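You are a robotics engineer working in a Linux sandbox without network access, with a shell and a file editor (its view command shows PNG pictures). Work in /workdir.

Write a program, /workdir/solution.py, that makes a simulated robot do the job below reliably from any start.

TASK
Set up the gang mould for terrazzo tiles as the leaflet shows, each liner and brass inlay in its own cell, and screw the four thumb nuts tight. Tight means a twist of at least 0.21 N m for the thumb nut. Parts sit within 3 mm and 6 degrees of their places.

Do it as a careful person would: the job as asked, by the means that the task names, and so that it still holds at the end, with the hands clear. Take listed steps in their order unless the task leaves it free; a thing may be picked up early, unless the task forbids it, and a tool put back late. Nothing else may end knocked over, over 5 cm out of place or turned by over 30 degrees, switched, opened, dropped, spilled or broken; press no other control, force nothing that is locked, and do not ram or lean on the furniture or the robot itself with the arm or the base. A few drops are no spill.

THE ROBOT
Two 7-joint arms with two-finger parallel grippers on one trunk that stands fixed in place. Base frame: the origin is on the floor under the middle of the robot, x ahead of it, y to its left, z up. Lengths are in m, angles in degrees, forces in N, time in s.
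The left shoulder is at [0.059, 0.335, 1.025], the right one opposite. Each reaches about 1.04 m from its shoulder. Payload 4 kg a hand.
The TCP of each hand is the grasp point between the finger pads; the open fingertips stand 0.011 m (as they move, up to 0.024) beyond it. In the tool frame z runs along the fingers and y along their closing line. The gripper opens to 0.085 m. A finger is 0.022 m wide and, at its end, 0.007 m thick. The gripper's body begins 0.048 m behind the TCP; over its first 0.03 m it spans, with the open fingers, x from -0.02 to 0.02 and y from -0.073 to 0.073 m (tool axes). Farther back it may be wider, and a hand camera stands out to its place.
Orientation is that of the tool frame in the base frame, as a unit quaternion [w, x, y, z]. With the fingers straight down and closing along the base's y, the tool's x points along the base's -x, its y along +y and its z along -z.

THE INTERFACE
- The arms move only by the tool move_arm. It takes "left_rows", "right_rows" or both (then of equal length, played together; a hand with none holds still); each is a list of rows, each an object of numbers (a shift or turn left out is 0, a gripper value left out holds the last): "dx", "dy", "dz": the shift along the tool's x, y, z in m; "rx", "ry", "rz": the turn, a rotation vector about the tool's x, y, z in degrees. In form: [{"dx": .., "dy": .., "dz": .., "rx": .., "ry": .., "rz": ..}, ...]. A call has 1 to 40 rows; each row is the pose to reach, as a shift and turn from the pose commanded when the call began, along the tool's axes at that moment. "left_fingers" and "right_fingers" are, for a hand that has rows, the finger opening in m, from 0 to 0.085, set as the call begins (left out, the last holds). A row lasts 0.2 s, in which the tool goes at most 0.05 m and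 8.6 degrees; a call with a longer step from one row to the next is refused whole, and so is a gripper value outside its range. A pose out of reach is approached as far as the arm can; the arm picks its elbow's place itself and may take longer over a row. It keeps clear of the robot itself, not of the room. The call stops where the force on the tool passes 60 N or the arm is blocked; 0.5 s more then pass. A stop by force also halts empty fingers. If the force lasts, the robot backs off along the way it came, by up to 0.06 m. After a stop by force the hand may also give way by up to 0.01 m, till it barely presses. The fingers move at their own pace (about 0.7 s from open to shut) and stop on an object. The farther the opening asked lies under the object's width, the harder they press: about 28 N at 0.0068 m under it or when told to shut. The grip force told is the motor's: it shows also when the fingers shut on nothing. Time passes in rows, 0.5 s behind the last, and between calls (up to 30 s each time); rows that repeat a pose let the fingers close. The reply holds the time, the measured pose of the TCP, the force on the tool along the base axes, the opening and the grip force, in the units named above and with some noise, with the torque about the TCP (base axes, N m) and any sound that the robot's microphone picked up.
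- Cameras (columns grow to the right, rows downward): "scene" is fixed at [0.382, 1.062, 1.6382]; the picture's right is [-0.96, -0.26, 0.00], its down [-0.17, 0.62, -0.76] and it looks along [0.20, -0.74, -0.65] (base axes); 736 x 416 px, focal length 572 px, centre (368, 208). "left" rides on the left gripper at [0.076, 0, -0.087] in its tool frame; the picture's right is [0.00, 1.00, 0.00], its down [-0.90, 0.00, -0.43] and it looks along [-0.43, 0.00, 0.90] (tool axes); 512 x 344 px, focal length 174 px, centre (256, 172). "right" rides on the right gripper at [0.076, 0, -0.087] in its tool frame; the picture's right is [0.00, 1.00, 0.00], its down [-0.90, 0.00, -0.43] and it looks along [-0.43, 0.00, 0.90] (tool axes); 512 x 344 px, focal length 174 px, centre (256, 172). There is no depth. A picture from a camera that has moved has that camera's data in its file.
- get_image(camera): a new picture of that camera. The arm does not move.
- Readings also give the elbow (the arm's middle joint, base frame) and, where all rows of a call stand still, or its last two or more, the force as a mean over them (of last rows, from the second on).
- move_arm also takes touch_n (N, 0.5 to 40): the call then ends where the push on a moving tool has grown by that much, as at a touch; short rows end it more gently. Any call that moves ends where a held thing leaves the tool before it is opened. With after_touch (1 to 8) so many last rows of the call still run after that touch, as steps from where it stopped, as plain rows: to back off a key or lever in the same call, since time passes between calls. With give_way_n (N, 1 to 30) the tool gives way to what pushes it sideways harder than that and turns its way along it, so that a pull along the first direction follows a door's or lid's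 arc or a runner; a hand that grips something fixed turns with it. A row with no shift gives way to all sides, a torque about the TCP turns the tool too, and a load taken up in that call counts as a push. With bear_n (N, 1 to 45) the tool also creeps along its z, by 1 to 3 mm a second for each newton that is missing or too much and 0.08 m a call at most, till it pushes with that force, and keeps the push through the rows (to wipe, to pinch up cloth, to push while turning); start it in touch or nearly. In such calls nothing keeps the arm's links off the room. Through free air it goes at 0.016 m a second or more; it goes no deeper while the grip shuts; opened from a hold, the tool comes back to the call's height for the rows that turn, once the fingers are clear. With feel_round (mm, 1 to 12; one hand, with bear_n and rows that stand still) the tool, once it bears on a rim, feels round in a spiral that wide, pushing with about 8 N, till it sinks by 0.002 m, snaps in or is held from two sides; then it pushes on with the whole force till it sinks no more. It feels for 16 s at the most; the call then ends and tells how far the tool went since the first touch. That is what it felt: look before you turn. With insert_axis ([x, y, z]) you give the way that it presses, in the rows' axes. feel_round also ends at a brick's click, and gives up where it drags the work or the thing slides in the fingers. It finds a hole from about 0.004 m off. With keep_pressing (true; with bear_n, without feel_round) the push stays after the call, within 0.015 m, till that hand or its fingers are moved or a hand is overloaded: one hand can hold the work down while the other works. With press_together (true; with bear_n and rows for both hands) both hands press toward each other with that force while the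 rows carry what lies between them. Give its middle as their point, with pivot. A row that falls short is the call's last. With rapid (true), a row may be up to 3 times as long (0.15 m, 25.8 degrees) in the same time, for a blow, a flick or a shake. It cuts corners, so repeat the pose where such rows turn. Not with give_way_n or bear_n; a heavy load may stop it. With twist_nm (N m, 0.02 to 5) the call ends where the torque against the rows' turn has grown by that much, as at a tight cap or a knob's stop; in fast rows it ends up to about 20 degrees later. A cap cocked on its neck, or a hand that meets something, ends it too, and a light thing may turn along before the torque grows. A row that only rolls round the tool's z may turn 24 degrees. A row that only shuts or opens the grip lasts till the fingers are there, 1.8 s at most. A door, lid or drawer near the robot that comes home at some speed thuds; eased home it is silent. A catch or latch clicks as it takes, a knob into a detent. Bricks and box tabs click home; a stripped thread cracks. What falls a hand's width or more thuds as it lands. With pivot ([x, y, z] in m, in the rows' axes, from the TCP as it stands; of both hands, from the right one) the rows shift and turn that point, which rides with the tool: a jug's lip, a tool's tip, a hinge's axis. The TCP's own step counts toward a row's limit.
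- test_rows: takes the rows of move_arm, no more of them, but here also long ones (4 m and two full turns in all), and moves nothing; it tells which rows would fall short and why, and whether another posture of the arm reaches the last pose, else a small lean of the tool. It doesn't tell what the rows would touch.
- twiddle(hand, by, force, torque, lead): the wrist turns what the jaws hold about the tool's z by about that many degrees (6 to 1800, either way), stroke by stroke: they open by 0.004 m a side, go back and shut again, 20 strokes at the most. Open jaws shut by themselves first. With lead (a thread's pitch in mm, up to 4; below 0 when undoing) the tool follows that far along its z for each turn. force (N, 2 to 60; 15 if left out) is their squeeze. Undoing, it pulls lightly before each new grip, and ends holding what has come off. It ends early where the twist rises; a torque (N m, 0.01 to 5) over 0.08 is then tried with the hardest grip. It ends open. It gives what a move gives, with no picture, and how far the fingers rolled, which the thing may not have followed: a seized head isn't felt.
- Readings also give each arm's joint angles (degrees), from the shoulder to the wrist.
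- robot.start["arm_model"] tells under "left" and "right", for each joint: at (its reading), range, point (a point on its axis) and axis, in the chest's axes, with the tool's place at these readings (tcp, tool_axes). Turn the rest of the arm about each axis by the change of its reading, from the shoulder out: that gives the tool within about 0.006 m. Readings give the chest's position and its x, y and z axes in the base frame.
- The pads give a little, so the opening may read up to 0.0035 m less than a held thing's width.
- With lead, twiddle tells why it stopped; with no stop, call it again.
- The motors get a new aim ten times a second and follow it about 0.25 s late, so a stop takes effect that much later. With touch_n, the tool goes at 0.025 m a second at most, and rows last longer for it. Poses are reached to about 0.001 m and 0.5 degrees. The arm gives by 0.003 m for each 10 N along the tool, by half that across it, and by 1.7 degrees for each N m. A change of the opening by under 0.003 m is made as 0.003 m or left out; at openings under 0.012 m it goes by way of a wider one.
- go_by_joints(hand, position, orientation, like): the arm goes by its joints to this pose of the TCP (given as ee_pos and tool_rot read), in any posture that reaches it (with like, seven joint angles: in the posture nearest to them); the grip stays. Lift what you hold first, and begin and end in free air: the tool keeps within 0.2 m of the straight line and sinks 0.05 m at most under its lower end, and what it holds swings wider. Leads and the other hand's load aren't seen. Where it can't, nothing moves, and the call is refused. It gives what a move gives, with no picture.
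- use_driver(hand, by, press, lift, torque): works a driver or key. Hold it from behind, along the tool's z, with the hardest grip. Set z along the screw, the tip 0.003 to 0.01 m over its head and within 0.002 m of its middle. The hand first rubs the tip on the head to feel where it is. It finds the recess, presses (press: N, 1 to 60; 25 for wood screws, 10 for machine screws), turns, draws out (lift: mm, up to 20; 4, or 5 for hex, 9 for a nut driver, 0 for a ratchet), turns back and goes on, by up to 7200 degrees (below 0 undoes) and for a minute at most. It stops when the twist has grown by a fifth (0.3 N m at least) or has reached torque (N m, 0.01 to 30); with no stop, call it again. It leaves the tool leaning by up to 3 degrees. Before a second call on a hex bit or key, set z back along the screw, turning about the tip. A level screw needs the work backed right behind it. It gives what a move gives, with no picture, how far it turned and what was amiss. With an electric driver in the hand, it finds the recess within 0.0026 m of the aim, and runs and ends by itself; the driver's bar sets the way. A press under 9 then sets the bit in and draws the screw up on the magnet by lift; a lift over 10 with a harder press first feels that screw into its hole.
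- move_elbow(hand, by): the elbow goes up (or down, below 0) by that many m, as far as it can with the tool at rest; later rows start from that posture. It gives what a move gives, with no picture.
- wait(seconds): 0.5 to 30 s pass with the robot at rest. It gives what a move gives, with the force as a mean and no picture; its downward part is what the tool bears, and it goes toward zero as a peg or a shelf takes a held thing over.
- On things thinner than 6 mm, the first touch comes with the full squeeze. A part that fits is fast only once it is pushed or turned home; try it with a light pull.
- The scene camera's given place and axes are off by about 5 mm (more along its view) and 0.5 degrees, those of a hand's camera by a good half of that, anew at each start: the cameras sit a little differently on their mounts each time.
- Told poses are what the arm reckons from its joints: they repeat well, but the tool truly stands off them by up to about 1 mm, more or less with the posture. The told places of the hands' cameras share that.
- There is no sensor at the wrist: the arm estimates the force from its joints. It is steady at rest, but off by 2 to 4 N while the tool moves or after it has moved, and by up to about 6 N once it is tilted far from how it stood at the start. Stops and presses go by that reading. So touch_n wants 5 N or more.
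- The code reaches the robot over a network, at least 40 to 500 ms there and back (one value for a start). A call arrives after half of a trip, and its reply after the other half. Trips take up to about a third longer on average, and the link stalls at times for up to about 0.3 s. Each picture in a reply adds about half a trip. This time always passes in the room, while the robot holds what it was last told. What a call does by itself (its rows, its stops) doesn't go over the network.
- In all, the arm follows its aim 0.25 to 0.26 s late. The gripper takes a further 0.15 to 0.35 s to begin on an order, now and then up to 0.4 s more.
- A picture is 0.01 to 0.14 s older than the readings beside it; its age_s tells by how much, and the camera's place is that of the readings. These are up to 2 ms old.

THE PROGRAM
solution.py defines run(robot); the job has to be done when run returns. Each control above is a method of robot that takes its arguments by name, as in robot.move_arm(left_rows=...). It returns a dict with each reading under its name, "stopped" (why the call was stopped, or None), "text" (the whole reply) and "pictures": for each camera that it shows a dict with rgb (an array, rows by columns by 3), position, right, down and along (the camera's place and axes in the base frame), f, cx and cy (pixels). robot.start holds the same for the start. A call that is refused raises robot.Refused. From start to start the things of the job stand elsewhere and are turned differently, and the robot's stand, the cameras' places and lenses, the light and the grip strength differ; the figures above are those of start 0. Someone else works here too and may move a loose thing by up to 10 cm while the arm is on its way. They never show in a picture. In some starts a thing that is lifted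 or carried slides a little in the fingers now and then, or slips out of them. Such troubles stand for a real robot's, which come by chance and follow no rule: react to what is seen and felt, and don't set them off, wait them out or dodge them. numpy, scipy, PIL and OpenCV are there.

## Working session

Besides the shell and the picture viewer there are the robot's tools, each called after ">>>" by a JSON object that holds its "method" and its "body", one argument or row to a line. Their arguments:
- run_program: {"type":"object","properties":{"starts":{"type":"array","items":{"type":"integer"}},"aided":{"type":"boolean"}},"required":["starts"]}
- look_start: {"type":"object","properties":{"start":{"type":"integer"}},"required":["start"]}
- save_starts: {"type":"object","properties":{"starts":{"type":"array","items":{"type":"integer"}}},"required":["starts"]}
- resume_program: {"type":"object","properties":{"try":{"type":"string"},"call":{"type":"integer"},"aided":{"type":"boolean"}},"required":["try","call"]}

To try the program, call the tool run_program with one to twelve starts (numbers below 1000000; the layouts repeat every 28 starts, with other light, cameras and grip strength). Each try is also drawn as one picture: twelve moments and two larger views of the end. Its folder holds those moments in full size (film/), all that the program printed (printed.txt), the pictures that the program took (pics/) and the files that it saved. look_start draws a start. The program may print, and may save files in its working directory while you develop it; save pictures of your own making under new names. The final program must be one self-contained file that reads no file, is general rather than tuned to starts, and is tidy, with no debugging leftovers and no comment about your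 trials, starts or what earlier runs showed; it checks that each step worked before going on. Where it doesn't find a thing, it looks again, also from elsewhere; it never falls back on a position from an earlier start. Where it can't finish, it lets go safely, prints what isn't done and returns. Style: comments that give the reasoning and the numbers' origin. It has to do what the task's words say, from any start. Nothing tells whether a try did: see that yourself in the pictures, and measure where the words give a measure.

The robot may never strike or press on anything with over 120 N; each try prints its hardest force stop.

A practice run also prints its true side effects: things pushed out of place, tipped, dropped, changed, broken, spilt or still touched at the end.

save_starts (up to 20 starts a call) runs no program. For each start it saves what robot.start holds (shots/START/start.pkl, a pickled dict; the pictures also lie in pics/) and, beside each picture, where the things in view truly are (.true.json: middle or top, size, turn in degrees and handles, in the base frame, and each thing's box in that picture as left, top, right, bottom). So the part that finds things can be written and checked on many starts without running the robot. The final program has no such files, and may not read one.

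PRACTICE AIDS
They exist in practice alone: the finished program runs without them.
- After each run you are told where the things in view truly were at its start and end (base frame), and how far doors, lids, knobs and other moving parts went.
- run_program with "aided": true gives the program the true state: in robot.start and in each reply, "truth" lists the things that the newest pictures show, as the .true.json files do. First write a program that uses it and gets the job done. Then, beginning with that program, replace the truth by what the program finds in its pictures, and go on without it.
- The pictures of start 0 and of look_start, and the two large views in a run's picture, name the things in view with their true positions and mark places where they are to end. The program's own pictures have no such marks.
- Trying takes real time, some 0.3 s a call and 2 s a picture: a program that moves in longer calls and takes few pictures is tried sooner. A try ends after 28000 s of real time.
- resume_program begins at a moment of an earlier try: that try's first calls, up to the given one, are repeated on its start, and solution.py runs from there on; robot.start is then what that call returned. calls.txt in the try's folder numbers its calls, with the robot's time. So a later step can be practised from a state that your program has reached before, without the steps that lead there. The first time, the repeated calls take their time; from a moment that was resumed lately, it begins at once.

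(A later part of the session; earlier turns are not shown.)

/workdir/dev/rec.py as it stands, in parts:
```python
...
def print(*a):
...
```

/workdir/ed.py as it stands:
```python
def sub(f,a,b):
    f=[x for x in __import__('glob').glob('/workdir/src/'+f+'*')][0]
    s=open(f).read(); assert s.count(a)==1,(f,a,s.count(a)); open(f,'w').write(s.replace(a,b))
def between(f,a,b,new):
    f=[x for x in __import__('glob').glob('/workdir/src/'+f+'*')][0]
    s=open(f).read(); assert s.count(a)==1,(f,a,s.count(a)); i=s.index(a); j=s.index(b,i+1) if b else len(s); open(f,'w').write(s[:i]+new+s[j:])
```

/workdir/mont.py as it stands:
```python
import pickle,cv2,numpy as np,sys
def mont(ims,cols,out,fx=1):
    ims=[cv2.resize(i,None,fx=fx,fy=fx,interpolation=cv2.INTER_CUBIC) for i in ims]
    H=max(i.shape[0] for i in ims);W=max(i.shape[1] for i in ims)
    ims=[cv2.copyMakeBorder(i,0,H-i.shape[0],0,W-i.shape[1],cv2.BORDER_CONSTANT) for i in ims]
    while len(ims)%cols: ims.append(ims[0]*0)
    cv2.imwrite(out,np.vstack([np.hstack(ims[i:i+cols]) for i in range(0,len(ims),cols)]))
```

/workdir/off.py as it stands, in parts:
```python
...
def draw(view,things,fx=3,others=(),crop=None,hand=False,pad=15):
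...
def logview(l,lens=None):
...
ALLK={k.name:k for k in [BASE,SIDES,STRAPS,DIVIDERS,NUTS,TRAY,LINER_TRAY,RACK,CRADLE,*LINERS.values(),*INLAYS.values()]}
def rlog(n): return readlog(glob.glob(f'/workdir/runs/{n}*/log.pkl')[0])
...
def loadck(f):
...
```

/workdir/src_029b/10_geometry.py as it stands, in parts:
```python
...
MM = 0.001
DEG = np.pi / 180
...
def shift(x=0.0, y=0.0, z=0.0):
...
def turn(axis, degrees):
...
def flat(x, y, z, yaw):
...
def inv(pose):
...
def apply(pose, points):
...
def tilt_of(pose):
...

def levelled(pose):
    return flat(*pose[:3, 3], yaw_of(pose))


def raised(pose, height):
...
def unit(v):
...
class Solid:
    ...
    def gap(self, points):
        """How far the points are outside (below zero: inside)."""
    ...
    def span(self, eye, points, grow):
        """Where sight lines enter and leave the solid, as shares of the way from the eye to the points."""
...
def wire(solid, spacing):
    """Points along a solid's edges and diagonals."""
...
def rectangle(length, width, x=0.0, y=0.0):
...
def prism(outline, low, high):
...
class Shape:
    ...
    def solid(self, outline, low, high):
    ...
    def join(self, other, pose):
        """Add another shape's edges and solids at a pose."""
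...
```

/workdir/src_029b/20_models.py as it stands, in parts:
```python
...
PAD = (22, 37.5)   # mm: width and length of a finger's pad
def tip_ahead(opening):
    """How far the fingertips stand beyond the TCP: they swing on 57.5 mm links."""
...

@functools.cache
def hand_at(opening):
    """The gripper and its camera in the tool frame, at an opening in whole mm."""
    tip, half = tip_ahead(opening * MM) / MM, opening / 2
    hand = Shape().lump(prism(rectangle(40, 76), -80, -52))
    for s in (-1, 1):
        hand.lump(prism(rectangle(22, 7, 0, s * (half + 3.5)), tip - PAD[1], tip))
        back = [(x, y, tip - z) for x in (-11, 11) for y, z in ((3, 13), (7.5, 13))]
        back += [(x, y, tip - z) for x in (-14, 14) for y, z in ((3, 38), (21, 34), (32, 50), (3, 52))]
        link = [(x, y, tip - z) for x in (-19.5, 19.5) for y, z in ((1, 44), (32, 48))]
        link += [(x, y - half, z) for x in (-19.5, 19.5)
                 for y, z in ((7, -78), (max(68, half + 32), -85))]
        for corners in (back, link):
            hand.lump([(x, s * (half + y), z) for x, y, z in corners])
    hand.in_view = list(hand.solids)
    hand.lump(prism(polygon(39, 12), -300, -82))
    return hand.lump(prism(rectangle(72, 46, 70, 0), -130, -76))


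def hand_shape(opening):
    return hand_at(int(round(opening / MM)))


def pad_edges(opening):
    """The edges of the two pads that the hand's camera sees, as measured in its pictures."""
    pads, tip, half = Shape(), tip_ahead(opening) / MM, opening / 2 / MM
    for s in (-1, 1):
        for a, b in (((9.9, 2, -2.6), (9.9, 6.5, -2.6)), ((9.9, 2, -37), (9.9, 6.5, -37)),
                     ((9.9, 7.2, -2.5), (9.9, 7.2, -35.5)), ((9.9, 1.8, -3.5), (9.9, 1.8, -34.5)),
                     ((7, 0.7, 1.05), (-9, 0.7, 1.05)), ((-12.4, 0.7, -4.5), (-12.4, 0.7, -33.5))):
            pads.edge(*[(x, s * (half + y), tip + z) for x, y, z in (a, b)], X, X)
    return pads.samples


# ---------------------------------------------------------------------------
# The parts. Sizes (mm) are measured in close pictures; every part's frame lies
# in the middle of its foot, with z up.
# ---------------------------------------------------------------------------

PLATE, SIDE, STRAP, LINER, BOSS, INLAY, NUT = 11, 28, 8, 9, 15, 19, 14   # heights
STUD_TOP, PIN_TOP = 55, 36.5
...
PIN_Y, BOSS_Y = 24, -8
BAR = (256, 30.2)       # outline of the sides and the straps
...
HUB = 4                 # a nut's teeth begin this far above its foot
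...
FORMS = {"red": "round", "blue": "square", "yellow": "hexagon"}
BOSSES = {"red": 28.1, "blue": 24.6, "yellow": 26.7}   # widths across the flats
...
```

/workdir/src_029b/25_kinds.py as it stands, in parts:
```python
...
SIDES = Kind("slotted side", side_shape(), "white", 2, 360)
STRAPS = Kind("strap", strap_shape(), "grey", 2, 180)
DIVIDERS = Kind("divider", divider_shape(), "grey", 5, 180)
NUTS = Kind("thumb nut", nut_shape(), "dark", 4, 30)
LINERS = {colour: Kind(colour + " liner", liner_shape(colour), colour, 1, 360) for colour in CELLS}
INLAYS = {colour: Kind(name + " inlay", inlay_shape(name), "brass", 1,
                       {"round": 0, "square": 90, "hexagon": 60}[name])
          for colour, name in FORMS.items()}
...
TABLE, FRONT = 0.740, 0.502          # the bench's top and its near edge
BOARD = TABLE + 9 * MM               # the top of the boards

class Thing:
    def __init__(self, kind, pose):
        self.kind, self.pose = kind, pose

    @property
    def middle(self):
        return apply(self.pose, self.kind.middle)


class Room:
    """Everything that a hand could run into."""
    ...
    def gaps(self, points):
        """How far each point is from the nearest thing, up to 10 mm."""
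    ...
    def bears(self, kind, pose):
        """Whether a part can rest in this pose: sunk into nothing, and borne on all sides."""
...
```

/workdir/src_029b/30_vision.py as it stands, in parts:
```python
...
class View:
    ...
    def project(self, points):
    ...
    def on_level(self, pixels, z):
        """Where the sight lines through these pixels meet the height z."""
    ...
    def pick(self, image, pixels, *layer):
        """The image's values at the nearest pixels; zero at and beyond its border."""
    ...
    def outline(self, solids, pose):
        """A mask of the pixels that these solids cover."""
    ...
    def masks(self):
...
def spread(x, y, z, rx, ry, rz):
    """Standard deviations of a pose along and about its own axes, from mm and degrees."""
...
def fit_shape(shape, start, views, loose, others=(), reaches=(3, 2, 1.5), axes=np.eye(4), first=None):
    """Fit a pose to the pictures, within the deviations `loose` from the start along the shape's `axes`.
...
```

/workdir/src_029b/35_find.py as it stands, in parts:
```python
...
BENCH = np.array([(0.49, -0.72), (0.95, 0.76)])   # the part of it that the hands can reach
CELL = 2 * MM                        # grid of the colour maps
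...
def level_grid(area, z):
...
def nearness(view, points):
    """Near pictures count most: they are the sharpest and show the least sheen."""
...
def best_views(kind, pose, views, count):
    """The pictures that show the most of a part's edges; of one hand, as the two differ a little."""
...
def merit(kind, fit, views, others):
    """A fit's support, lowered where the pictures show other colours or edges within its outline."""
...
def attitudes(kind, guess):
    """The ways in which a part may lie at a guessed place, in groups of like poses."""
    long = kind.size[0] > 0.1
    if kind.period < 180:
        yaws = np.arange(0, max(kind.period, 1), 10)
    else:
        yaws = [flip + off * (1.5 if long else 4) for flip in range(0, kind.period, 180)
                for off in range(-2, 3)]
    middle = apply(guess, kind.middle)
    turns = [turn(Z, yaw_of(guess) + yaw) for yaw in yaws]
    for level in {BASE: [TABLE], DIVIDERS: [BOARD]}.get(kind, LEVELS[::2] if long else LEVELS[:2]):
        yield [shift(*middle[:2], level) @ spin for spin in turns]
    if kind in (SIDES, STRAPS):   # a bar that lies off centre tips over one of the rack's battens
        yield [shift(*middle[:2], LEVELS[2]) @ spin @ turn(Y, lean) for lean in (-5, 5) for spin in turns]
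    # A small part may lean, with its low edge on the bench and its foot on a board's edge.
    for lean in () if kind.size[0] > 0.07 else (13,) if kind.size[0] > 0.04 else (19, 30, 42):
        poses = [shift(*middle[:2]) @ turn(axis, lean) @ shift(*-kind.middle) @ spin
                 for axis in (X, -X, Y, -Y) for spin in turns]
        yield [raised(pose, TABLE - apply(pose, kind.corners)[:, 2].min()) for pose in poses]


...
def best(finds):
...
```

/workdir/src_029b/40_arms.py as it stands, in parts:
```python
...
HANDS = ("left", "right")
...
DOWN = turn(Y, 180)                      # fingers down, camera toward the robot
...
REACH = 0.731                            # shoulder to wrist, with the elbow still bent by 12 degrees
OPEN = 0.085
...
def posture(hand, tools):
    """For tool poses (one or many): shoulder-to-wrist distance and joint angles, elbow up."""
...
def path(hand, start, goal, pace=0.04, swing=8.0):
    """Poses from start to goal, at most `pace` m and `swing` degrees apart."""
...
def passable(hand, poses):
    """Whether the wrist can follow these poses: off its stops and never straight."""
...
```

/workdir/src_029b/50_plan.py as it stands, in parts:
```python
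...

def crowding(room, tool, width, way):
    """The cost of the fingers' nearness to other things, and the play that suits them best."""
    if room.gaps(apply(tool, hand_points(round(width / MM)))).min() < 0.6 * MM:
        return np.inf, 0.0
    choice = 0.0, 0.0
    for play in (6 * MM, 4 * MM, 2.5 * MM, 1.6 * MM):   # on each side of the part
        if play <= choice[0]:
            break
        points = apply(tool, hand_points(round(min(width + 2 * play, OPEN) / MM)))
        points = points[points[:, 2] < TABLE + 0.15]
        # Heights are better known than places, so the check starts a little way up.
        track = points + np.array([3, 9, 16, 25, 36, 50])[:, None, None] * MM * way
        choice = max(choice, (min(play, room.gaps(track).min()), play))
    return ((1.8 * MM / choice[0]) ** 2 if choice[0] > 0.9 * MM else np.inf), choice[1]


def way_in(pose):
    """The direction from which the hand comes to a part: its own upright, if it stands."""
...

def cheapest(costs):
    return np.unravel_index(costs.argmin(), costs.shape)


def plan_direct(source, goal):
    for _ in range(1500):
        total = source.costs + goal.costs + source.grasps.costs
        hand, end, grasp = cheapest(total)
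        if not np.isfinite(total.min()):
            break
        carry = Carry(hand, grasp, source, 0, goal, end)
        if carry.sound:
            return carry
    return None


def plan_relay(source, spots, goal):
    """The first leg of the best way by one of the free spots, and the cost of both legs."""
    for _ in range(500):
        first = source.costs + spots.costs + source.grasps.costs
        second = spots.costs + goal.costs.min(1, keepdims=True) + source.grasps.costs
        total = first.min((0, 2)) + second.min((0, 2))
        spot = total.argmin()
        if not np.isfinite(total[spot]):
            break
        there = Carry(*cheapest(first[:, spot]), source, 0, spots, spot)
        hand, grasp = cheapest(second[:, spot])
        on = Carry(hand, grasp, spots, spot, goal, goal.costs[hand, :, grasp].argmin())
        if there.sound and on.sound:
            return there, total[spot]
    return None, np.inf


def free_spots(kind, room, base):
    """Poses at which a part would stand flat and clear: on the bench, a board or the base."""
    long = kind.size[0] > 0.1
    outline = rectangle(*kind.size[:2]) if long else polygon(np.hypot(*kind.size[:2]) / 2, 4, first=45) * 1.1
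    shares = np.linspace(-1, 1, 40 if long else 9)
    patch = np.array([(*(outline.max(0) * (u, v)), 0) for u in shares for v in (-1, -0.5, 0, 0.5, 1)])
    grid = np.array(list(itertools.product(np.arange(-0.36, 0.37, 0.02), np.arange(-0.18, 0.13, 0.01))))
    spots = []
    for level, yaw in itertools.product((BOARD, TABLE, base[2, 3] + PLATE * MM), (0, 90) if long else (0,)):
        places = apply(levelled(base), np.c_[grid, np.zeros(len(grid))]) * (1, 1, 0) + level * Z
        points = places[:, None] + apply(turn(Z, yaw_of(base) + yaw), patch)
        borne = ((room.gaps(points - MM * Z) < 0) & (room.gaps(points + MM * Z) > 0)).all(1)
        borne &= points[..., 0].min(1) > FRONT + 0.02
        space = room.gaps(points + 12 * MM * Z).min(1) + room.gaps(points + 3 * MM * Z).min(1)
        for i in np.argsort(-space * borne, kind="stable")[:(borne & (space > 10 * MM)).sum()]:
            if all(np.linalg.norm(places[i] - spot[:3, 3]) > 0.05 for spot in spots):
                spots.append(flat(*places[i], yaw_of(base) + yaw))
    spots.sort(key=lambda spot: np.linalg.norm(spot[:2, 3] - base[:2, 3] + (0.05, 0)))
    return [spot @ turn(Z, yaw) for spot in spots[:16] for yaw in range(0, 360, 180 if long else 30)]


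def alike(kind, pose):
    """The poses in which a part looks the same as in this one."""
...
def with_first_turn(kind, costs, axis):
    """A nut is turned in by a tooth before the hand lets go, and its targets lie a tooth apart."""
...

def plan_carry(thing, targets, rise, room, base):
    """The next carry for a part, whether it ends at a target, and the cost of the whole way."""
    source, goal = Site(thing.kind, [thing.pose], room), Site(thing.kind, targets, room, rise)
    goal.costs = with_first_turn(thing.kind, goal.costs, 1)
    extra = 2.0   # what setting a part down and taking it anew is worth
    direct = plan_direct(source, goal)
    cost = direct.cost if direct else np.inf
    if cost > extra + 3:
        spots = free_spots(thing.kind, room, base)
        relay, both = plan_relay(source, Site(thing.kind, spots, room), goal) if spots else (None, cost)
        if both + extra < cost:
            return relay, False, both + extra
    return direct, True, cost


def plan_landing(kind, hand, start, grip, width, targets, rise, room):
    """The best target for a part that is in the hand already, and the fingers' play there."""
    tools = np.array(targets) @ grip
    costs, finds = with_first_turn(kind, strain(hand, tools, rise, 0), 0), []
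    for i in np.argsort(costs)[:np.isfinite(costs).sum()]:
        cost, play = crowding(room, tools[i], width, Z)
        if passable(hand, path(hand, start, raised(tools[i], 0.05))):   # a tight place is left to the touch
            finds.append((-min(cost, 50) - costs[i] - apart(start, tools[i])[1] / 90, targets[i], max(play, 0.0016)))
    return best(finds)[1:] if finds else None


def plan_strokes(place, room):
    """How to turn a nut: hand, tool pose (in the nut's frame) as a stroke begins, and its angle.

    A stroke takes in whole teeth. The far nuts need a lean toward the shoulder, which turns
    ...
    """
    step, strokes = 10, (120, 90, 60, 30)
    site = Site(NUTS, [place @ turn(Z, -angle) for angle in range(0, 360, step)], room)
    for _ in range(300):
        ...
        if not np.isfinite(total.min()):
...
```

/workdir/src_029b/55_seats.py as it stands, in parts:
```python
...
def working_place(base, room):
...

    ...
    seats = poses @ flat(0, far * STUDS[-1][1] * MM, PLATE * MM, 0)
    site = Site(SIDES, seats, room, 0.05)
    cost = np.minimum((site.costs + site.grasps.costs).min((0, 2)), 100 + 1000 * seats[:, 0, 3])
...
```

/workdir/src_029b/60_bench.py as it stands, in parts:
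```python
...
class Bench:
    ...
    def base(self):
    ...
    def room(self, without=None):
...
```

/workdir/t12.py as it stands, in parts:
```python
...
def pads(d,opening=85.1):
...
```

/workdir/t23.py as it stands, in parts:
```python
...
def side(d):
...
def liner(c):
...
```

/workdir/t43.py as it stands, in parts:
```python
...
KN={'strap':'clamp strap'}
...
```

```bash
cd /workdir && cat > p2.py <<'EOF'
from ed import *
between('50','@functools.cache\ndef hand_points','def crowding','''@functools.cache
def hand_points(opening):
    """Points on the hand at an opening in whole mm, closest on the fingers."""
    points = np.concatenate([wire(solid, solid.radius / 6) for solid in hand_at(opening).solids])
    return points[points[:, 2] > -0.26]


def form_grips(name, width, y, low, high, floors):
    faces = {"round": 12, "square": 2, "hexagon": 3}[name]
    return [(0, y, face * 180 / faces, width, low, high, floors) for face in range(faces)]


def grips_of(kind):
    """Pairs of faces to grip: place, closing direction, width, foot, top, fingertip heights (mm)."""
    if kind is SIDES:
        return [(x, 0, 90, BAR[1], 0, SIDE, (5, 12)) for x in (0, -15, 15, -28, 28)]
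    if kind is STRAPS:
        return [(x, 0, 90, BAR[1], 0, STRAP, (-1.5, 1)) for x in (0, -12, 12)]
    if kind is DIVIDERS:
        return [(0, 0, 90, 7.8, 0, 41, (20, 30)), (0, 0, 0, 34, 27, 41, (29.5,))]
    if kind is NUTS:   # each pad on two teeth
        return [(0, 0, angle, 30, HUB, NUT, (3.5,)) for angle in range(15, 180, 30)]
    if kind in INLAYS.values():
        return form_grips(kind.name.split()[0], kind.size[0] / MM, 0, 0, INLAY, (4, 10))
    # A liner. Fingers hardly fit between two of them, so there it is held by its boss.
    grips = [(0, y, 0, 48.3, 0, LINER, (1.3,)) for y in (12, 0)] + [(0, 0, 90, 68.3, 0, LINER, (1.3,))]
    if kind.colour in FORMS:
        grips += form_grips(FORMS[kind.colour], BOSSES[kind.colour], BOSS_Y, LINER, BOSS, (LINER + 0.4,))
    return grips


def pivots_of(kind):
    """The pairs of faces about which a part can be turned over; the last figure is half their length."""
    if kind is DIVIDERS:   # high on its ends, so that the fingertips clear the bench when it stands
        return [(0, 0, 0, 78.8, 10, 27, 3.9)]
    if kind is NUTS:
        return [(0, 0, 75, 30, HUB, NUT, 5)]
    if kind in INLAYS.values():   # a hexagon on its side is taken by two corners
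        return [(0, 0, 90, kind.size[1] / MM, 0, INLAY, 15 if kind.period == 90 else 5)]
    if kind in LINERS.values():
        return [(0, 0, 0, 48.3, 0, LINER, 34), (0, 0, 90, 68.3, 0, LINER, 24)]
    return []


class Grasps:
    """All ways to hold a kind of part: tool poses in its frame, widths and costs.

    The hand may lean about its closing line, which keeps the pads flat on the part
    and draws the wrist back toward the shoulder; most of the mould is out of reach
    of an upright hand. A lean above zero puts the camera on the upper side. Leaning
    one way to take a toppled part and the other way to leave it gives it a quarter turn.
    """

    POINTS = np.array(list(itertools.product(np.arange(-10.5, 11), np.arange(0.5, PAD[1]))))   # of a pad

    def __init__(self, kind, toppled):
        self.kind, self.found = kind, []
        for x, y, closing, width, foot, top, floors in grips_of(kind):
            frame = flat(x * MM, y * MM, (foot + top) / 2 * MM, closing)
            # A leaning part is placed too poorly for the low boss to be a safe hold.
            extra = (x / 22) ** 2 + 4 * (toppled and foot == LINER)
            for lean, floor in itertools.product(range(-30, 51, 5), floors):
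                self.add(frame, width, (np.inf, (top - foot) / 2), lean, floor - (foot + top) / 2, 0, extra)
        for pivot, quarter in itertools.product(pivots_of(kind) * toppled, range(4)):
            x, y, closing, width, foot, top, half = pivot
            frame = flat(x * MM, y * MM, (foot + top) / 2 * MM, closing) @ turn(X, 90 * quarter)
            face = np.roll([half, (top - foot) / 2], quarter)
            ground = apply(inv(frame), kind.corners)[:, 2].min() / MM
            floors = {max(ground + 1, face[1] - depth) for depth in (6, 11, 18)}
            for lean, floor, aside in itertools.product(range(-40, 66, 5), floors, (0, -3, 3)):
                self.add(frame, width, face, lean, floor, aside, 0.2 * abs(aside))
        self.tools, self.widths, self.costs = map(np.array, zip(*self.found))

    def add(self, frame, width, face, lean, floor, aside, extra):
        """A grasp on two faces of this half length and height, which lie across the frame's x."""
        sin, cos = np.sin(lean * DEG), np.cos(lean * DEG)
        tip = floor + PAD[0] / 2 * abs(sin)
        along, up = self.POINTS @ (-cos, sin), tip + self.POINTS @ (sin, cos)
        along = along[np.abs(up) < face[1]]
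        # The patch in which pad and part touch is centred on the faces.
        offset = aside - along.sum() / max(len(along), 1)
        area = (np.abs(along + offset) < face[0]).sum()
        if area < 30:
            return
        local = shift(offset * MM, 0, tip * MM) @ turn(Y, lean) @ DOWN @ shift(z=-tip_ahead(width * MM))
        for flip in (-90, 90):
            tool = frame @ turn(Z, flip) @ local
            points = apply(tool, hand_points(round(width + 4)))
            if min(solid.gap(points).min() for solid in self.kind.shape.solids) > 0.5 * MM:
                self.found.append((tool, width * MM, (lean / (25 if lean > 0 else 14)) ** 2 + 100 / area + extra))


grasps_of = functools.cache(Grasps)


def strain(hand, tools, rise, spare=4):
    """The cost of tool poses for an arm that must also get `rise` above them; inf if it can't.

    A plan keeps some mm and degrees to spare, for what a closer look will change.
    """
    stretch, joints = posture(hand, tools)
    stretch = np.maximum(stretch, posture(hand, raised(tools, rise))[0])
    bend, roll, pitch, spin = np.moveaxis(np.abs(joints[..., 3:]), -1, 0)
    able = (stretch < REACH - spare * MM) & (tools[..., 2, 2] < -0.4)
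    able &= np.max([bend - 140, roll - 114, 14 - pitch, pitch - 114, spin - 164], 0) < -spare
    cost = (np.maximum(stretch - 0.70, 0) / 0.03) ** 2 + (np.maximum(spin - 120, 0) / 50) ** 2
    return np.where(able, cost + (np.maximum(35 - pitch, 0) / 20) ** 2, np.inf)


''')
between('50','def crowding','def cheapest','''def way_in(tool):
    """The direction from which the hand comes to a part: from above, in the plane of its pads."""
    return unit(Z - tool[:3, 1] * tool[2, 1])


def crowding(room, tool, width):
    """The cost of the fingers' nearness to other things, and the play that suits them best."""
    if room.gaps(apply(tool, hand_points(round(width / MM)))).min() < 0.6 * MM:
        return np.inf, 0.0
    choice = 0.0, 0.0
    for play in (6 * MM, 4 * MM, 2.5 * MM, 1.6 * MM):   # on each side of the part
        if play <= choice[0]:
            break
        points = apply(tool, hand_points(round(min(width + 2 * play, OPEN) / MM)))
        points = points[points[:, 2] < TABLE + 0.15]
        # Heights are better known than places, so the check starts a little way up.
        track = points + np.array([3, 9, 16, 25, 36, 50])[:, None, None] * MM * way_in(tool)
        choice = max(choice, (min(play, room.gaps(track).min()), play))
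    return ((1.8 * MM / choice[0]) ** 2 if choice[0] > 0.9 * MM else np.inf), choice[1]


class Site:
    """Poses of a part, with the cost of each grasp there (hand by pose by grasp).

    The check for collisions is slow, so it is made only for entries that look best.
    """

    # The corners of the fingertips and of the camera, which are the first to meet the bench.
    FIRST = np.array([(-11, 0, 0), (11, 0, 0), (106, -23, -98), (106, 23, -98)]) * MM

    def __init__(self, grasps, poses, room, rise=0.03):
        self.grasps, self.poses, self.room = grasps, np.array(poses), room
        self.costs, self.plays = np.full((2, len(poses), len(grasps.tools)), np.inf), {}
        first = (self.FIRST + tip_ahead(grasps.widths)[:, None, None] * Z) @ np.swapaxes(grasps.tools[:, :3, :3], 1, 2)
        first += grasps.tools[:, None, :3, 3]
        for i, pose in enumerate(self.poses):
            tools = pose @ grasps.tools
            some = np.flatnonzero((tools[:, 2, 2] < 0) & (room.gaps(apply(pose, first)).min(1) > 0))
            for hand in (0, 1) if len(some) else ():
                self.costs[hand, i, some] = strain(HANDS[hand], tools[some], rise)

    def settled(self, pose, grasp):
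        """True if this entry's cost is final already; it is made so otherwise."""
        if (pose, grasp) in self.plays:
            return True
        cost, self.plays[pose, grasp] = crowding(self.room, self.tool(pose, grasp), self.grasps.widths[grasp])
        self.costs[:, pose, grasp] += cost
        return False

    def tool(self, pose, grasp):
        return self.poses[pose] @ self.grasps.tools[grasp]


class Carry:
    """One planned pick and place; a pose that isn't given is the best one for the grasp."""

    def __init__(self, hand, grasp, source, goal, start=None, end=None):
        start, end = (site.costs[hand, :, grasp].argmin() if pose is None else pose
                      for site, pose in ((source, start), (goal, end)))
        self.hand, self.grip, self.width = HANDS[hand], source.grasps.tools[grasp], source.grasps.widths[grasp]
        self.origin, self.target = source.poses[start], goal.poses[end]
        self.sound = source.settled(start, grasp) and goal.settled(end, grasp)
        self.play = source.plays[start, grasp]
        self.cost = source.costs[hand, start, grasp] + goal.costs[hand, end, grasp] + source.grasps.costs[grasp]
        if self.sound:
            ends = [raised(tool, 0.05) for tool in (source.tool(start, grasp), goal.tool(end, grasp))]
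            if not passable(self.hand, path(self.hand, *ends)):
                goal.costs[hand, end, grasp], self.sound = np.inf, False


''')
between('50','def plan_direct','def free_spots','''def plan_direct(source, goal):
    for _ in range(4000):
        total = source.costs.min(1) + goal.costs.min(1) + source.grasps.costs
        if not np.isfinite(total.min()):
            break
        carry = Carry(*cheapest(total), source, goal)
        if carry.sound:
            return carry
    return None


def plan_relay(source, spots, goal):
    """The first leg of the best way by one of the spots, and the cost of both legs."""
    for _ in range(1000):
        first, second = (spots.costs + (site.costs.min(1) + site.grasps.costs)[:, None] for site in (source, goal))
        total = first.min((0, 2)) + second.min((0, 2))
        spot = total.argmin()
        if not np.isfinite(total[spot]):
            break
        there = Carry(*cheapest(first[:, spot]), source, spots, end=spot)
        on = Carry(*cheapest(second[:, spot]), spots, goal, start=spot)
        if there.sound and on.sound:
            return there, total[spot]
    return None, np.inf


''')
between('50','def plan_carry','def plan_landing','''def plan_righting(thing, room, base):
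    """The next carry that stands a toppled part up on a free spot, or turns it half way there."""
    kind, grasps = thing.kind, grasps_of(thing.kind, True)
    spots = free_spots(kind, room, base)
    source, goal = Site(grasps, alike(kind, thing.pose), room), Site(grasps, spots, room)
    direct = plan_direct(source, goal) if spots else None
    if direct or not spots or not pivots_of(kind):
        return direct
    spin = {DIVIDERS: 90, NUTS: 15}.get(kind, 0)
    on_edge = [rested(kind, spot @ turn(Y, 90) @ turn(Z, spin + flip) @ shift(*-kind.middle), spot[2, 3])
               for spot in spots[:120] for flip in (0, 180)]
    return plan_relay(source, Site(grasps, on_edge, room), goal)[0]


def plan_carry(thing, targets, rise, room, base):
    """The next carry for a part, whether it ends at a target, and the cost of the whole way."""
    extra = 2.0   # what setting a part down and taking it anew is worth
    if askew(thing.pose):   # from a level place it is taken more exactly
        righting = plan_righting(thing, room, base)
        if righting:
            return righting, False, righting.cost + 5 * extra
    grasps = grasps_of(thing.kind, False)
    source, goal = Site(grasps, [thing.pose], room), Site(grasps, targets, room, rise)
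    goal.costs = with_first_turn(thing.kind, goal.costs, 1)
    direct = plan_direct(source, goal)
    cost = direct.cost if direct else np.inf
    if cost > extra + 3:
        spots = free_spots(thing.kind, room, base)
        relay, both = plan_relay(source, Site(grasps, spots, room), goal) if spots else (None, cost)
        if both + extra < cost:
            return relay, False, both + extra
    return direct, True, cost


''')
sub('50','crowding(room, tools[i], width, Z)','crowding(room, tools[i], width)')
sub('50','site = Site(NUTS, [place','site = Site(grasps_of(NUTS, False), [place')
sub('55','Site(SIDES, seats, room, 0.05)','Site(grasps_of(SIDES, False), seats, room, 0.05)')
sub('10','''def levelled(pose):''','''def askew(pose):
    """More tilted than a bar that has tipped over a batten of its rack."""
    return tilt_of(pose) > 8


def levelled(pose):''')
sub('25','''class Thing:
    def __init__(self, kind, pose):
        self.kind, self.pose = kind, pose
''','''def rested(kind, pose, level):
    """The pose, raised or lowered till the part's lowest corner is on a level."""
    return raised(pose, level - apply(pose, kind.corners)[:, 2].min())


class Thing:
    def __init__(self, kind, pose, sure=True):
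        self.kind, self.pose = kind, pose
        self.sure = sure   # False while it takes a look from all sides to tell how it lies
''')
sub('35','''        yield [raised(pose, TABLE - apply(pose, kind.corners)[:, 2].min()) for pose in poses]''','''        yield [rested(kind, pose, TABLE) for pose in poses]''')
EOF
python3 p2.py && cat > t70.py <<'EOF'
from off import *
import time
for k in [DIVIDERS,NUTS,LINERS['red'],LINERS['green'],*INLAYS.values(),STRAPS]:
    t0=time.time(); print(k.name,len(grasps_of(k,False).tools),len(grasps_of(k,True).tools),round(time.time()-t0,1))
EOF
python3 t70.py; python3 t36.py 0 3 8; cp -r src src_new; rm -r src; cp -r src_029b src; python3 t36.py 0 3 8; rm -r src; mv src_new src
```

```text
divider 102 1302 0.3
thumb nut 204 1520 0.3
red liner 486 3174 0.7
green liner 102 2526 0.4
round inlay 816 2332 0.4
square inlay 136 1720 0.2
hexagon inlay 204 1720 0.2
strap 204 204 0.0
0 [739.07 55.65 740.00]  -81 | slo l-5/5 l25/2 | slo l-0/0 | gre l10/1 | red l-0/11 l-0/1 | blu l5/1 | yel r10/2 | rou r20/2 | squ l-0/10 l5/1 | hex r10/1 | div l10/1 | div l20/1 | div r15/1 | div r15/1 | div r10/4 r10/1 | str l-0/6 l25/3 | str l5/1 | thu r15/1 Sl-0x120 | thu r5/1 Sr5x120 | thu r30/3 Sl10x120 | thu l25/12 r20/2 Sr20x60 89
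3 [727.05 -86.84 740.00] -95 | slo r25/2 | slo l15/1 | gre r-0/1 | red l10/1 | blu r5/1 | yel r-0/1 | rou r10/1 | squ r5/1 | hex l20/11 r-0/1 | div r15/1 | div r10/1 | div r5/1 | div r-0/1 | div r5/1 | str l-0/6 r20/3 | str l15/2 | thu r5/1 Sl5x120 | thu r-0/1 Sr-0x120 | thu r20/1 Sr25x90 | thu r20/12 r5/1 Sr5x120 54
8 [720.93 -80.52 740.00] 89 | slo l15/1 | slo r35/3 | gre r5/1 | red l5/11 r20/2 | blu r-0/1 | yel l10/2 | rou r-0/1 | squ r-0/1 | hex r35/13 l10/1 | div r-0/1 | div r-0/1 | div r5/1 | div r10/1 | div r20/2 | str l10/1 | str l-0/6 r20/3 | thu r5/1 Sr10x120 | thu r15/1 Sl20x90 | thu r-0/1 Sr-0x120 | thu r5/1 Sl-0x120 26
0 [739.07 55.65 740.00]  -81 | slo l-5/5 l25/2 | slo l-0/0 | gre l10/1 | red l-0/1 | blu l5/1 | yel r10/2 | rou r20/1 | squ l5/1 | hex r10/1 | div l10/1 | div l20/1 | div r15/1 | div r15/1 | div r10/4 r10/1 | str l-0/6 l25/3 | str l5/1 | thu r15/1 Sl-0x120 | thu r5/1 Sr5x120 | thu l20/2 Sl10x120 | thu r20/2 Sr20x60 57
3 [727.05 -86.84 740.00] -95 | slo r25/2 | slo l15/1 | gre r-0/1 | red l10/1 | blu r5/1 | yel r-0/1 | rou r10/1 | squ r5/1 | hex l25/2 | div r15/1 | div r10/1 | div r5/1 | div r-0/1 | div r5/1 | str l-0/6 r20/3 | str l15/2 | thu r5/1 Sl5x120 | thu r-0/1 Sr-0x120 | thu r20/1 Sr25x90 | thu r20/2 Sr5x120 31
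8 [720.93 -80.52 740.00] 89 | slo l15/1 | slo r35/3 | gre r5/1 | red r-5/2 | blu r-0/1 | yel l10/2 | rou r-0/0 | squ r5/1 | hex r35/3 | div r-0/1 | div r-0/1 | div r5/1 | div r10/1 | div r20/2 | str l10/1 | str l-0/6 r20/3 | thu r5/1 Sr10x120 | thu r15/1 Sl20x90 | thu r-0/1 Sr-0x120 | thu r5/1 Sl-0x120 19
```

```bash
cd /workdir && cat > p3.py <<'EOF'
from ed import *
between('50','    # The corners of the fingertips and of the camera','    def settled','''    def __init__(self, grasps, poses, room, rise=0.03):
        self.grasps, self.poses, self.room = grasps, np.array(poses), room
        self.costs, self.plays = np.full((2, len(poses), len(grasps.tools)), np.inf), {}
        for i, pose in enumerate(self.poses):
            tools = pose @ grasps.tools
            some = np.flatnonzero(tools[:, 2, 2] < 0)
            some = some[room.gaps(apply(pose, grasps.corners[some])).min(1) > 0] if len(some) else some
            for hand in (0, 1) if len(some) else ():
                self.costs[hand, i, some] = strain(HANDS[hand], tools[some], rise)

''')
sub('50','''        self.tools, self.widths, self.costs = map(np.array, zip(*self.found))
''','''        self.tools, self.widths, self.costs, self.corners = map(np.array, zip(*self.found))
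''')
sub('50','''        local = shift(offset * MM, 0, tip * MM) @ turn(Y, lean) @ DOWN @ shift(z=-tip_ahead(width * MM))
''','''        ahead, cost = tip_ahead(width * MM), (lean / (25 if lean > 0 else 14)) ** 2 + 100 / area + extra
        local = shift(offset * MM, 0, tip * MM) @ turn(Y, lean) @ DOWN @ shift(z=-ahead)
        # For a quick check: the corners of the fingertips and of the camera, which meet things first.
        corners = np.r_[prism(rectangle(PAD[0], width + 7), ahead / MM, ahead / MM)[::2], [(106, 0, -76)]] * MM
''')
sub('50','''                self.found.append((tool, width * MM, (lean / (25 if lean > 0 else 14)) ** 2 + 100 / area + extra))''','''                self.found.append((tool, width * MM, cost, apply(tool, corners)))''')
sub('50','''    The check for collisions is slow, so it is made only for entries that look best.''','''    The full check for collisions is slow, so it is made only for entries that look best.''')
EOF
python3 p3.py; python3 t36.py 3 8
cat > t71.py <<'EOF'
from off import *
import time
# righting plans for random toppled poses
rng=np.random.default_rng(int(sys.argv[2]))
b=loadck(sys.argv[1])
cases={'divider':[turn(X,90),turn(X,-90)],'thumb nut':[turn(X,180),turn(Y,90)@turn(Z,15)],'red liner':[turn(X,180),turn(X,170)],'green liner':[turn(X,180)],'square inlay':[turn(Y,90)],'hexagon inlay':[turn(Y,90)],'round inlay':[turn(Y,90)]}
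for name,atts in cases.items():
    k=ALLK[name]; out=[]
    for rep in range(4):
        room=b.room()
        for _ in range(500):
            att=atts[rng.integers(len(atts))]
            p=shift(rng.uniform(.55,.82),rng.uniform(-.4,.2))@turn(Z,rng.uniform(0,360))@att@shift(*-k.middle)
            p=rested(k,p,[TABLE,BOARD][rng.integers(2)])
            if room.bears(k,p) and room.gaps(apply(p,k.skin)).min()>-1e-4: break
        t=Thing(k,p); t0=time.time(); s='(%.2f %.2f)'%tuple(t.middle[:2])
        for leg in range(4):
            c=plan_righting(t,room,b.base.pose)
            if not c: s+=' NONE'; break
            s+=f" {c.hand[0]}{tilt_of(c.origin@c.grip@DOWN):.0f}>{tilt_of(c.target@c.grip@DOWN):.0f}/{c.cost:.0f}"
            t.pose=c.target
            if not askew(t.pose): break
        out.append(s+' %.0fs'%(time.time()-t0))
    print(name,' | '.join(out),flush=True)
EOF
python3 t71.py runs/029_start2/ck_5.pkl 0
```

```text
3 [727.05 -86.84 740.00] -95 | slo r25/2 | slo l15/1 | gre r-0/1 | red l10/1 | blu r5/1 | yel r-0/1 | rou r10/1 | squ r5/1 | hex l20/11 r-0/0 | div r15/1 | div r10/1 | div r5/1 | div r-0/1 | div r5/1 | str l-0/6 r20/3 | str l15/2 | thu r5/1 Sl5x120 | thu r-0/1 Sr-0x120 | thu r20/1 Sr25x90 | thu r20/12 r5/1 Sr5x120 51
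8 [720.93 -80.52 740.00] 89 | slo l15/1 | slo r35/3 | gre r5/1 | red l5/11 r20/2 | blu r-0/1 | yel l10/2 | rou r-0/0 | squ r5/1 | hex r35/13 l10/1 | div r-0/1 | div r-0/1 | div r5/1 | div r10/1 | div r20/2 | str l10/1 | str l-0/6 r20/3 | thu r5/1 Sr10x120 | thu r15/1 Sl20x90 | thu r-0/1 Sr-0x120 | thu r5/1 Sl-0x120 25
divider (0.62 -0.38) r25>65/6 2s | (0.56 0.04) r25>65/5 2s | (0.82 0.17) NONE 3s | (0.55 0.05) r25>65/5 2s
thumb nut (0.57 0.10) l35>55/7 2s | (0.72 0.18) l50>40/7 l50>40/5 7s | (0.58 0.12) l35>55/7 2s | (0.60 -0.16) r25>65/6 r50>40/5 7s
red liner (0.57 0.03) l40>50/3 l45>45/5 10s | (0.74 -0.32) NONE 6s | (0.56 -0.18) l40>50/3 l45>45/5 8s | (0.59 0.01) r45>45/4 l45>45/5 9s
green liner (0.60 0.11) r45>45/4 l45>45/5 7s | (0.61 -0.05) NONE 4s | (0.61 -0.13) r25>65/5 l45>45/5 6s | (0.82 -0.14) l40>50/4 l45>45/5 6s
square inlay (0.74 -0.16) l40>50/6 2s | (0.80 0.17) l20>20/2 l50>40/4 6s | (0.78 -0.32) r5>5/1 r50>40/4 6s | (0.66 -0.29) r50>40/8 2s
hexagon inlay (0.62 -0.06) l45>45/5 2s | (0.58 0.11) l65>25/5 2s | (0.80 -0.16) l40>40/4 l50>40/4 6s | (0.63 -0.13) r0>0/1 r50>40/4 8s
round inlay (0.56 -0.01) r50>40/3 6s | (0.57 -0.13) r45>45/4 11s | (0.70 -0.19) l46>10/1 r50>40/3 13s | (0.56 -0.20) r0>0/1 r50>40/3 14s
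```

```bash
cd /workdir && cat > src/37_strays.py <<'EOF'


# ---------------------------------------------------------------------------
# Finding a part that has fallen, and may lie anywhere and anyhow
# ---------------------------------------------------------------------------

class Evidence:
    """What a picture says about a missing part: each pixel votes for it or against it.

    A pixel of the part's colour votes for it, unless a known thing there accounts for that colour.
    """

    ALIKE = {"grey": ("grey", "white", "dark"), "dark": ("dark", "grey"), "brass": ("brass", "dark", "yellow"),
             "yellow": ("yellow", "brass")}

    def __init__(self, view, colour, things):
        self.view = view
        pixels = np.stack(np.meshgrid(*map(np.arange, view.size)), -1)
        ends = view.on_level(pixels, TABLE)
        shares, known = np.ones(ends.shape[:2]), np.zeros(ends.shape[:2], np.uint8)
        for thing in things:
            back = inv(thing.pose)
            for solid in thing.kind.shape.solids:
                at = np.nonzero(view.outline([solid], thing.pose))
                enters = solid.span(apply(back, view.eye), apply(back, ends[at]), 0.0)[0]
                known[at] = np.where(enters < shares[at], thing.kind.colour in self.ALIKE.get(colour, [colour]), known[at])
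                shares[at] = np.minimum(shares[at], enters)
        self.depth = (shares * np.linalg.norm(ends - view.eye, axis=-1)).astype(np.float32)
        known = cv2.dilate(known, np.ones((5, 5)))
        on_bench = ((ends[..., :2] > BENCH[0]) & (ends[..., :2] < BENCH[1])).all(-1) | (shares < 1)
        votes = np.where(view.masks[colour], (1.0 - known) * on_bench, -1.0) * view.free
        self.votes = cv2.GaussianBlur(votes.astype(np.float32), (0, 0), 1.0)

    def at(self, points):
        """The votes on points in the room; none where a known thing hides them."""
        pixels, distance = self.view.project(points), np.linalg.norm(points - self.view.eye, axis=-1)
        return self.view.pick(self.votes, pixels) * (distance < self.view.pick(self.depth, pixels) + 3 * MM)


def traces(kind, evidence, area, count):
    """The points at which the pictures agree most that there is something of the kind's colour."""
    blur, layers = min(kind.size[:2].min() / 4 + 0.004, 0.012) / CELL, []
    heights = TABLE + np.arange(6, 60, 8) * MM
    for z in heights:
        points, votes, total = level_grid(area, z), 0.0, 1.0
        for one in evidence:
            weight = one.view.pick(one.view.free, one.view.project(points)) * nearness(one.view, points)
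            votes, total = votes + weight * np.maximum(one.at(points), -0.3), total + weight
        layers.append(cv2.GaussianBlur(np.maximum(votes / total, 0), (0, 0), blur))
    score, height, found = np.max(layers, 0), heights[np.argmax(layers, 0)], []
    while len(found) < count and score.max() > 0.05:
        at = np.unravel_index(score.argmax(), score.shape)
        found.append(np.r_[points[at][:2], height[at], score[at]])
        score[np.linalg.norm(points - points[at], axis=-1) < 0.05] = 0
    return found


def surface_of(kind, count):
    """Points scattered evenly over a kind's hull, and its outward normals there."""
    hull, random = ConvexHull(kind.corners), np.random.default_rng(0)
    corners = kind.corners[hull.simplices]
    areas = np.linalg.norm(np.cross(corners[:, 1] - corners[:, 0], corners[:, 2] - corners[:, 0]), axis=1)
    faces = np.searchsorted(np.cumsum(areas), (np.arange(count) + 0.5) / count * areas.sum())
    shares = random.dirichlet(np.ones(3), count)
    return (corners[faces] * shares[..., None]).sum(1), hull.equations[faces, :3] * hull.area / count


def grope(kind, point, evidence, count):
    """Poses near a point at which the kind's outline takes in the most votes, best first.

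    Many random poses each climb by random steps that get smaller.
    """
    surface, normals = surface_of(kind, 160)
    surface, random = surface - kind.middle, np.random.default_rng(0)
    arms = np.sqrt((kind.size ** 2).sum() - kind.size ** 2) / 2   # how far a turn about each axis carries the corners

    def votes(turns, places):
        back = np.swapaxes(turns, 1, 2)
        points, facing, total = surface @ back + places[:, None], normals @ back, 0.0
        for one in evidence:
            sight = one.view.eye - points
            angle = np.maximum((facing * sight).sum(-1), 0) / (sight ** 2).sum(-1) ** 1.5
            total += (angle * one.at(points)).sum(1)
        return total

    turns, places = Rotation.random(300, random).as_matrix(), np.tile(point, (300, 1))
    scores = votes(turns, places)
    for number, step in enumerate(np.geomspace(kind.size.max() / 5, 0.5 * MM, 200)):
        turned = turns @ Rotation.from_rotvec(random.normal(0, np.minimum(step / arms, 0.5), places.shape)).as_matrix()
        moved = places + random.normal(0, step / 2, places.shape)
        trials = votes(turned, moved)
        better = trials > scores
        turns[better], places[better], scores[better] = turned[better], moved[better], trials[better]
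        keep = np.argsort(-scores)[:max(300 - 3 * number, 60)]
        turns, places, scores = turns[keep], places[keep], scores[keep]
    poses = []
    for rotation, place, score in zip(turns, places, scores):
        pose = shift(*place)
        pose[:3, :3] = rotation
        pose = pose @ shift(*-kind.middle)
        if all(differ(kind, pose, other) > 3 * MM for _, other in poses):
            poses.append((score, pose))
    return poses[:count]


def differ(kind, a, b):
    """How far the corners of a part in one pose are at most from those in another."""
    return np.linalg.norm(apply(a, kind.corners)[:, None] - apply(b, kind.corners), axis=-1).min(1).max()
EOF
cat > t72.py <<'EOF'
from off import *
import time
from t43 import KN
run,name=sys.argv[1:3]; k=ALLK[name]
L=rlog(run); lenses={}
S=[i for i,l in enumerate(L) if abs(l['aim'][2,3]-.873)<1e-3 and not l.get('held') and l['n']>80]
print([L[i]['n'] for i in S][:40:6])
first=int(sys.argv[3]); S=[i for i in S if L[i]['n']>=first][:int(sys.argv[4]) if len(sys.argv)>4 else 12]
V=[]
for i in S:
    l=L[i]; v=logview(l,lenses.get(l['cam'])); lenses[l['cam']]=v.lens; V.append(v)
things=[Thing(ALLK[n],p) for n,p in L[min(S[-1]+1,len(L)-1)]['things']]
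T={tuple(np.round(t['centre'],3)):t for i in S for t in L[i]['truth'] if t['name'].startswith(KN.get(name,name))}
print([(c,t['tilt']) for c,t in T.items() if all(np.linalg.norm(x.middle-c)>.006 for x in things if x.kind is k)])
t0=time.time(); E=[Evidence(v,k.colour,things) for v in V]; print('ev',time.time()-t0)
P=traces(k,E,BENCH,5); print(np.round(P,3),time.time()-t0)
p=P[0][:3]; near=best_views(k,shift(*p),V,3); E3=[e for e in E if e.view in near]
G=grope(k,p,E3,10); print('grope',time.time()-t0)
others=[(t.kind.shape,t.pose) for t in things if t.kind.colour!='wood' and np.linalg.norm(t.middle-p)<.1+t.kind.size[0]/2]
R=[]
for s,g in G:
    f=fit_shape(k.shape,g,near,spread(3,3,3,8,8,8),others,(4,3,2,1.5),shift(*k.middle)); m=merit(k,f,near,others); R.append((m,f.pose))
    print('%.4f'%s,(apply(g,k.middle)*1000).round(1),'%.0f'%tilt_of(g),'->',(apply(f.pose,k.middle)*1000).round(1),'tilt %.0f merit %.2f sup %.2f len %.0f'%(tilt_of(f.pose),m,f.support,f.length),Room(things).bears(k,f.pose))
pose=best(R)[1]; ims=[]
for e in E3:
    c=e.view.project(apply(pose,k.middle)).astype(int); sl=np.s_[max(c[1]-60,0)*3:(c[1]+60)*3,max(c[0]-70,0)*3:(c[0]+70)*3]
    ims.append(draw(e.view,[(k.shape,pose)],3,others)[sl])
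    ims.append(cv2.cvtColor(cv2.resize((e.votes*127+128).astype(np.uint8),None,fx=3,fy=3),cv2.COLOR_GRAY2BGR)[sl])
mont(ims[::2]+ims[1::2],3,'v/a.png')
EOF
grep '^!!' runs/029_start3/trace.txt | head -3; grep -n "slipped" -B3 runs/029_start3/trace.txt | head; python3 t72.py 029_start3 "red liner" 100
```

```text
!! 242 s: stopped in row 6 (left hand): the held thing left the tool; the commanded pose is now the measured one
!! 409 s: no way was found to bring the red liner
!! 583 s: no way was found to bring the red liner
[114, 127, 141, 163, 186, 201, 214]
[((np.float64(0.718), np.float64(-0.005), np.float64(0.774)), 28)]
ev 1.099496603012085
[[ 0.712 -0.004  0.778  0.934]
 [ 0.76   0.01   0.754  0.167]
 [ 0.748 -0.04   0.754  0.104]] 3.416645050048828
grope 4.526371002197266
0.1297 [708.1  -5.3 774.9] 165 -> [706.9  -5.2 771.3] tilt 174 merit 0.08 sup 0.31 len 535 False
0.1280 [716.   -3.7 767.8] 156 -> [714.9  -4.6 767. ] tilt 152 merit 0.29 sup 0.55 len 604 True
0.1279 [707.2   4.7 795.3] 151 -> [707.6   4.3 794.1] tilt 154 merit 0.08 sup 0.29 len 457 False
0.1278 [708.8   3.9 793.4] 152 -> [708.4   3.8 795.1] tilt 154 merit 0.10 sup 0.33 len 467 False
0.1272 [705.8   0.7 803.1] 28 -> [706.7   2.1 799.8] tilt 27 merit 0.08 sup 0.22 len 780 False
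0.1271 [709.9   2.3 789.1] 151 -> [708.5   3.9 793.4] tilt 155 merit 0.10 sup 0.33 len 463 False
0.1270 [717.   -4.7 765. ] 158 -> [715.   -4.7 766.7] tilt 152 merit 0.29 sup 0.54 len 605 True
0.1257 [707.5  -3.6 770.7] 175 -> [712.3  -4.9 768.1] tilt 158 merit 0.22 sup 0.48 len 600 True
0.1257 [709.3   2.8 791.3] 153 -> [708.4   3.6 796.1] tilt 157 merit 0.10 sup 0.31 len 473 False
0.1255 [716.   -2.9 765.8] 158 -> [712.4  -4.9 767.5] tilt 158 merit 0.21 sup 0.48 len 599 True
```

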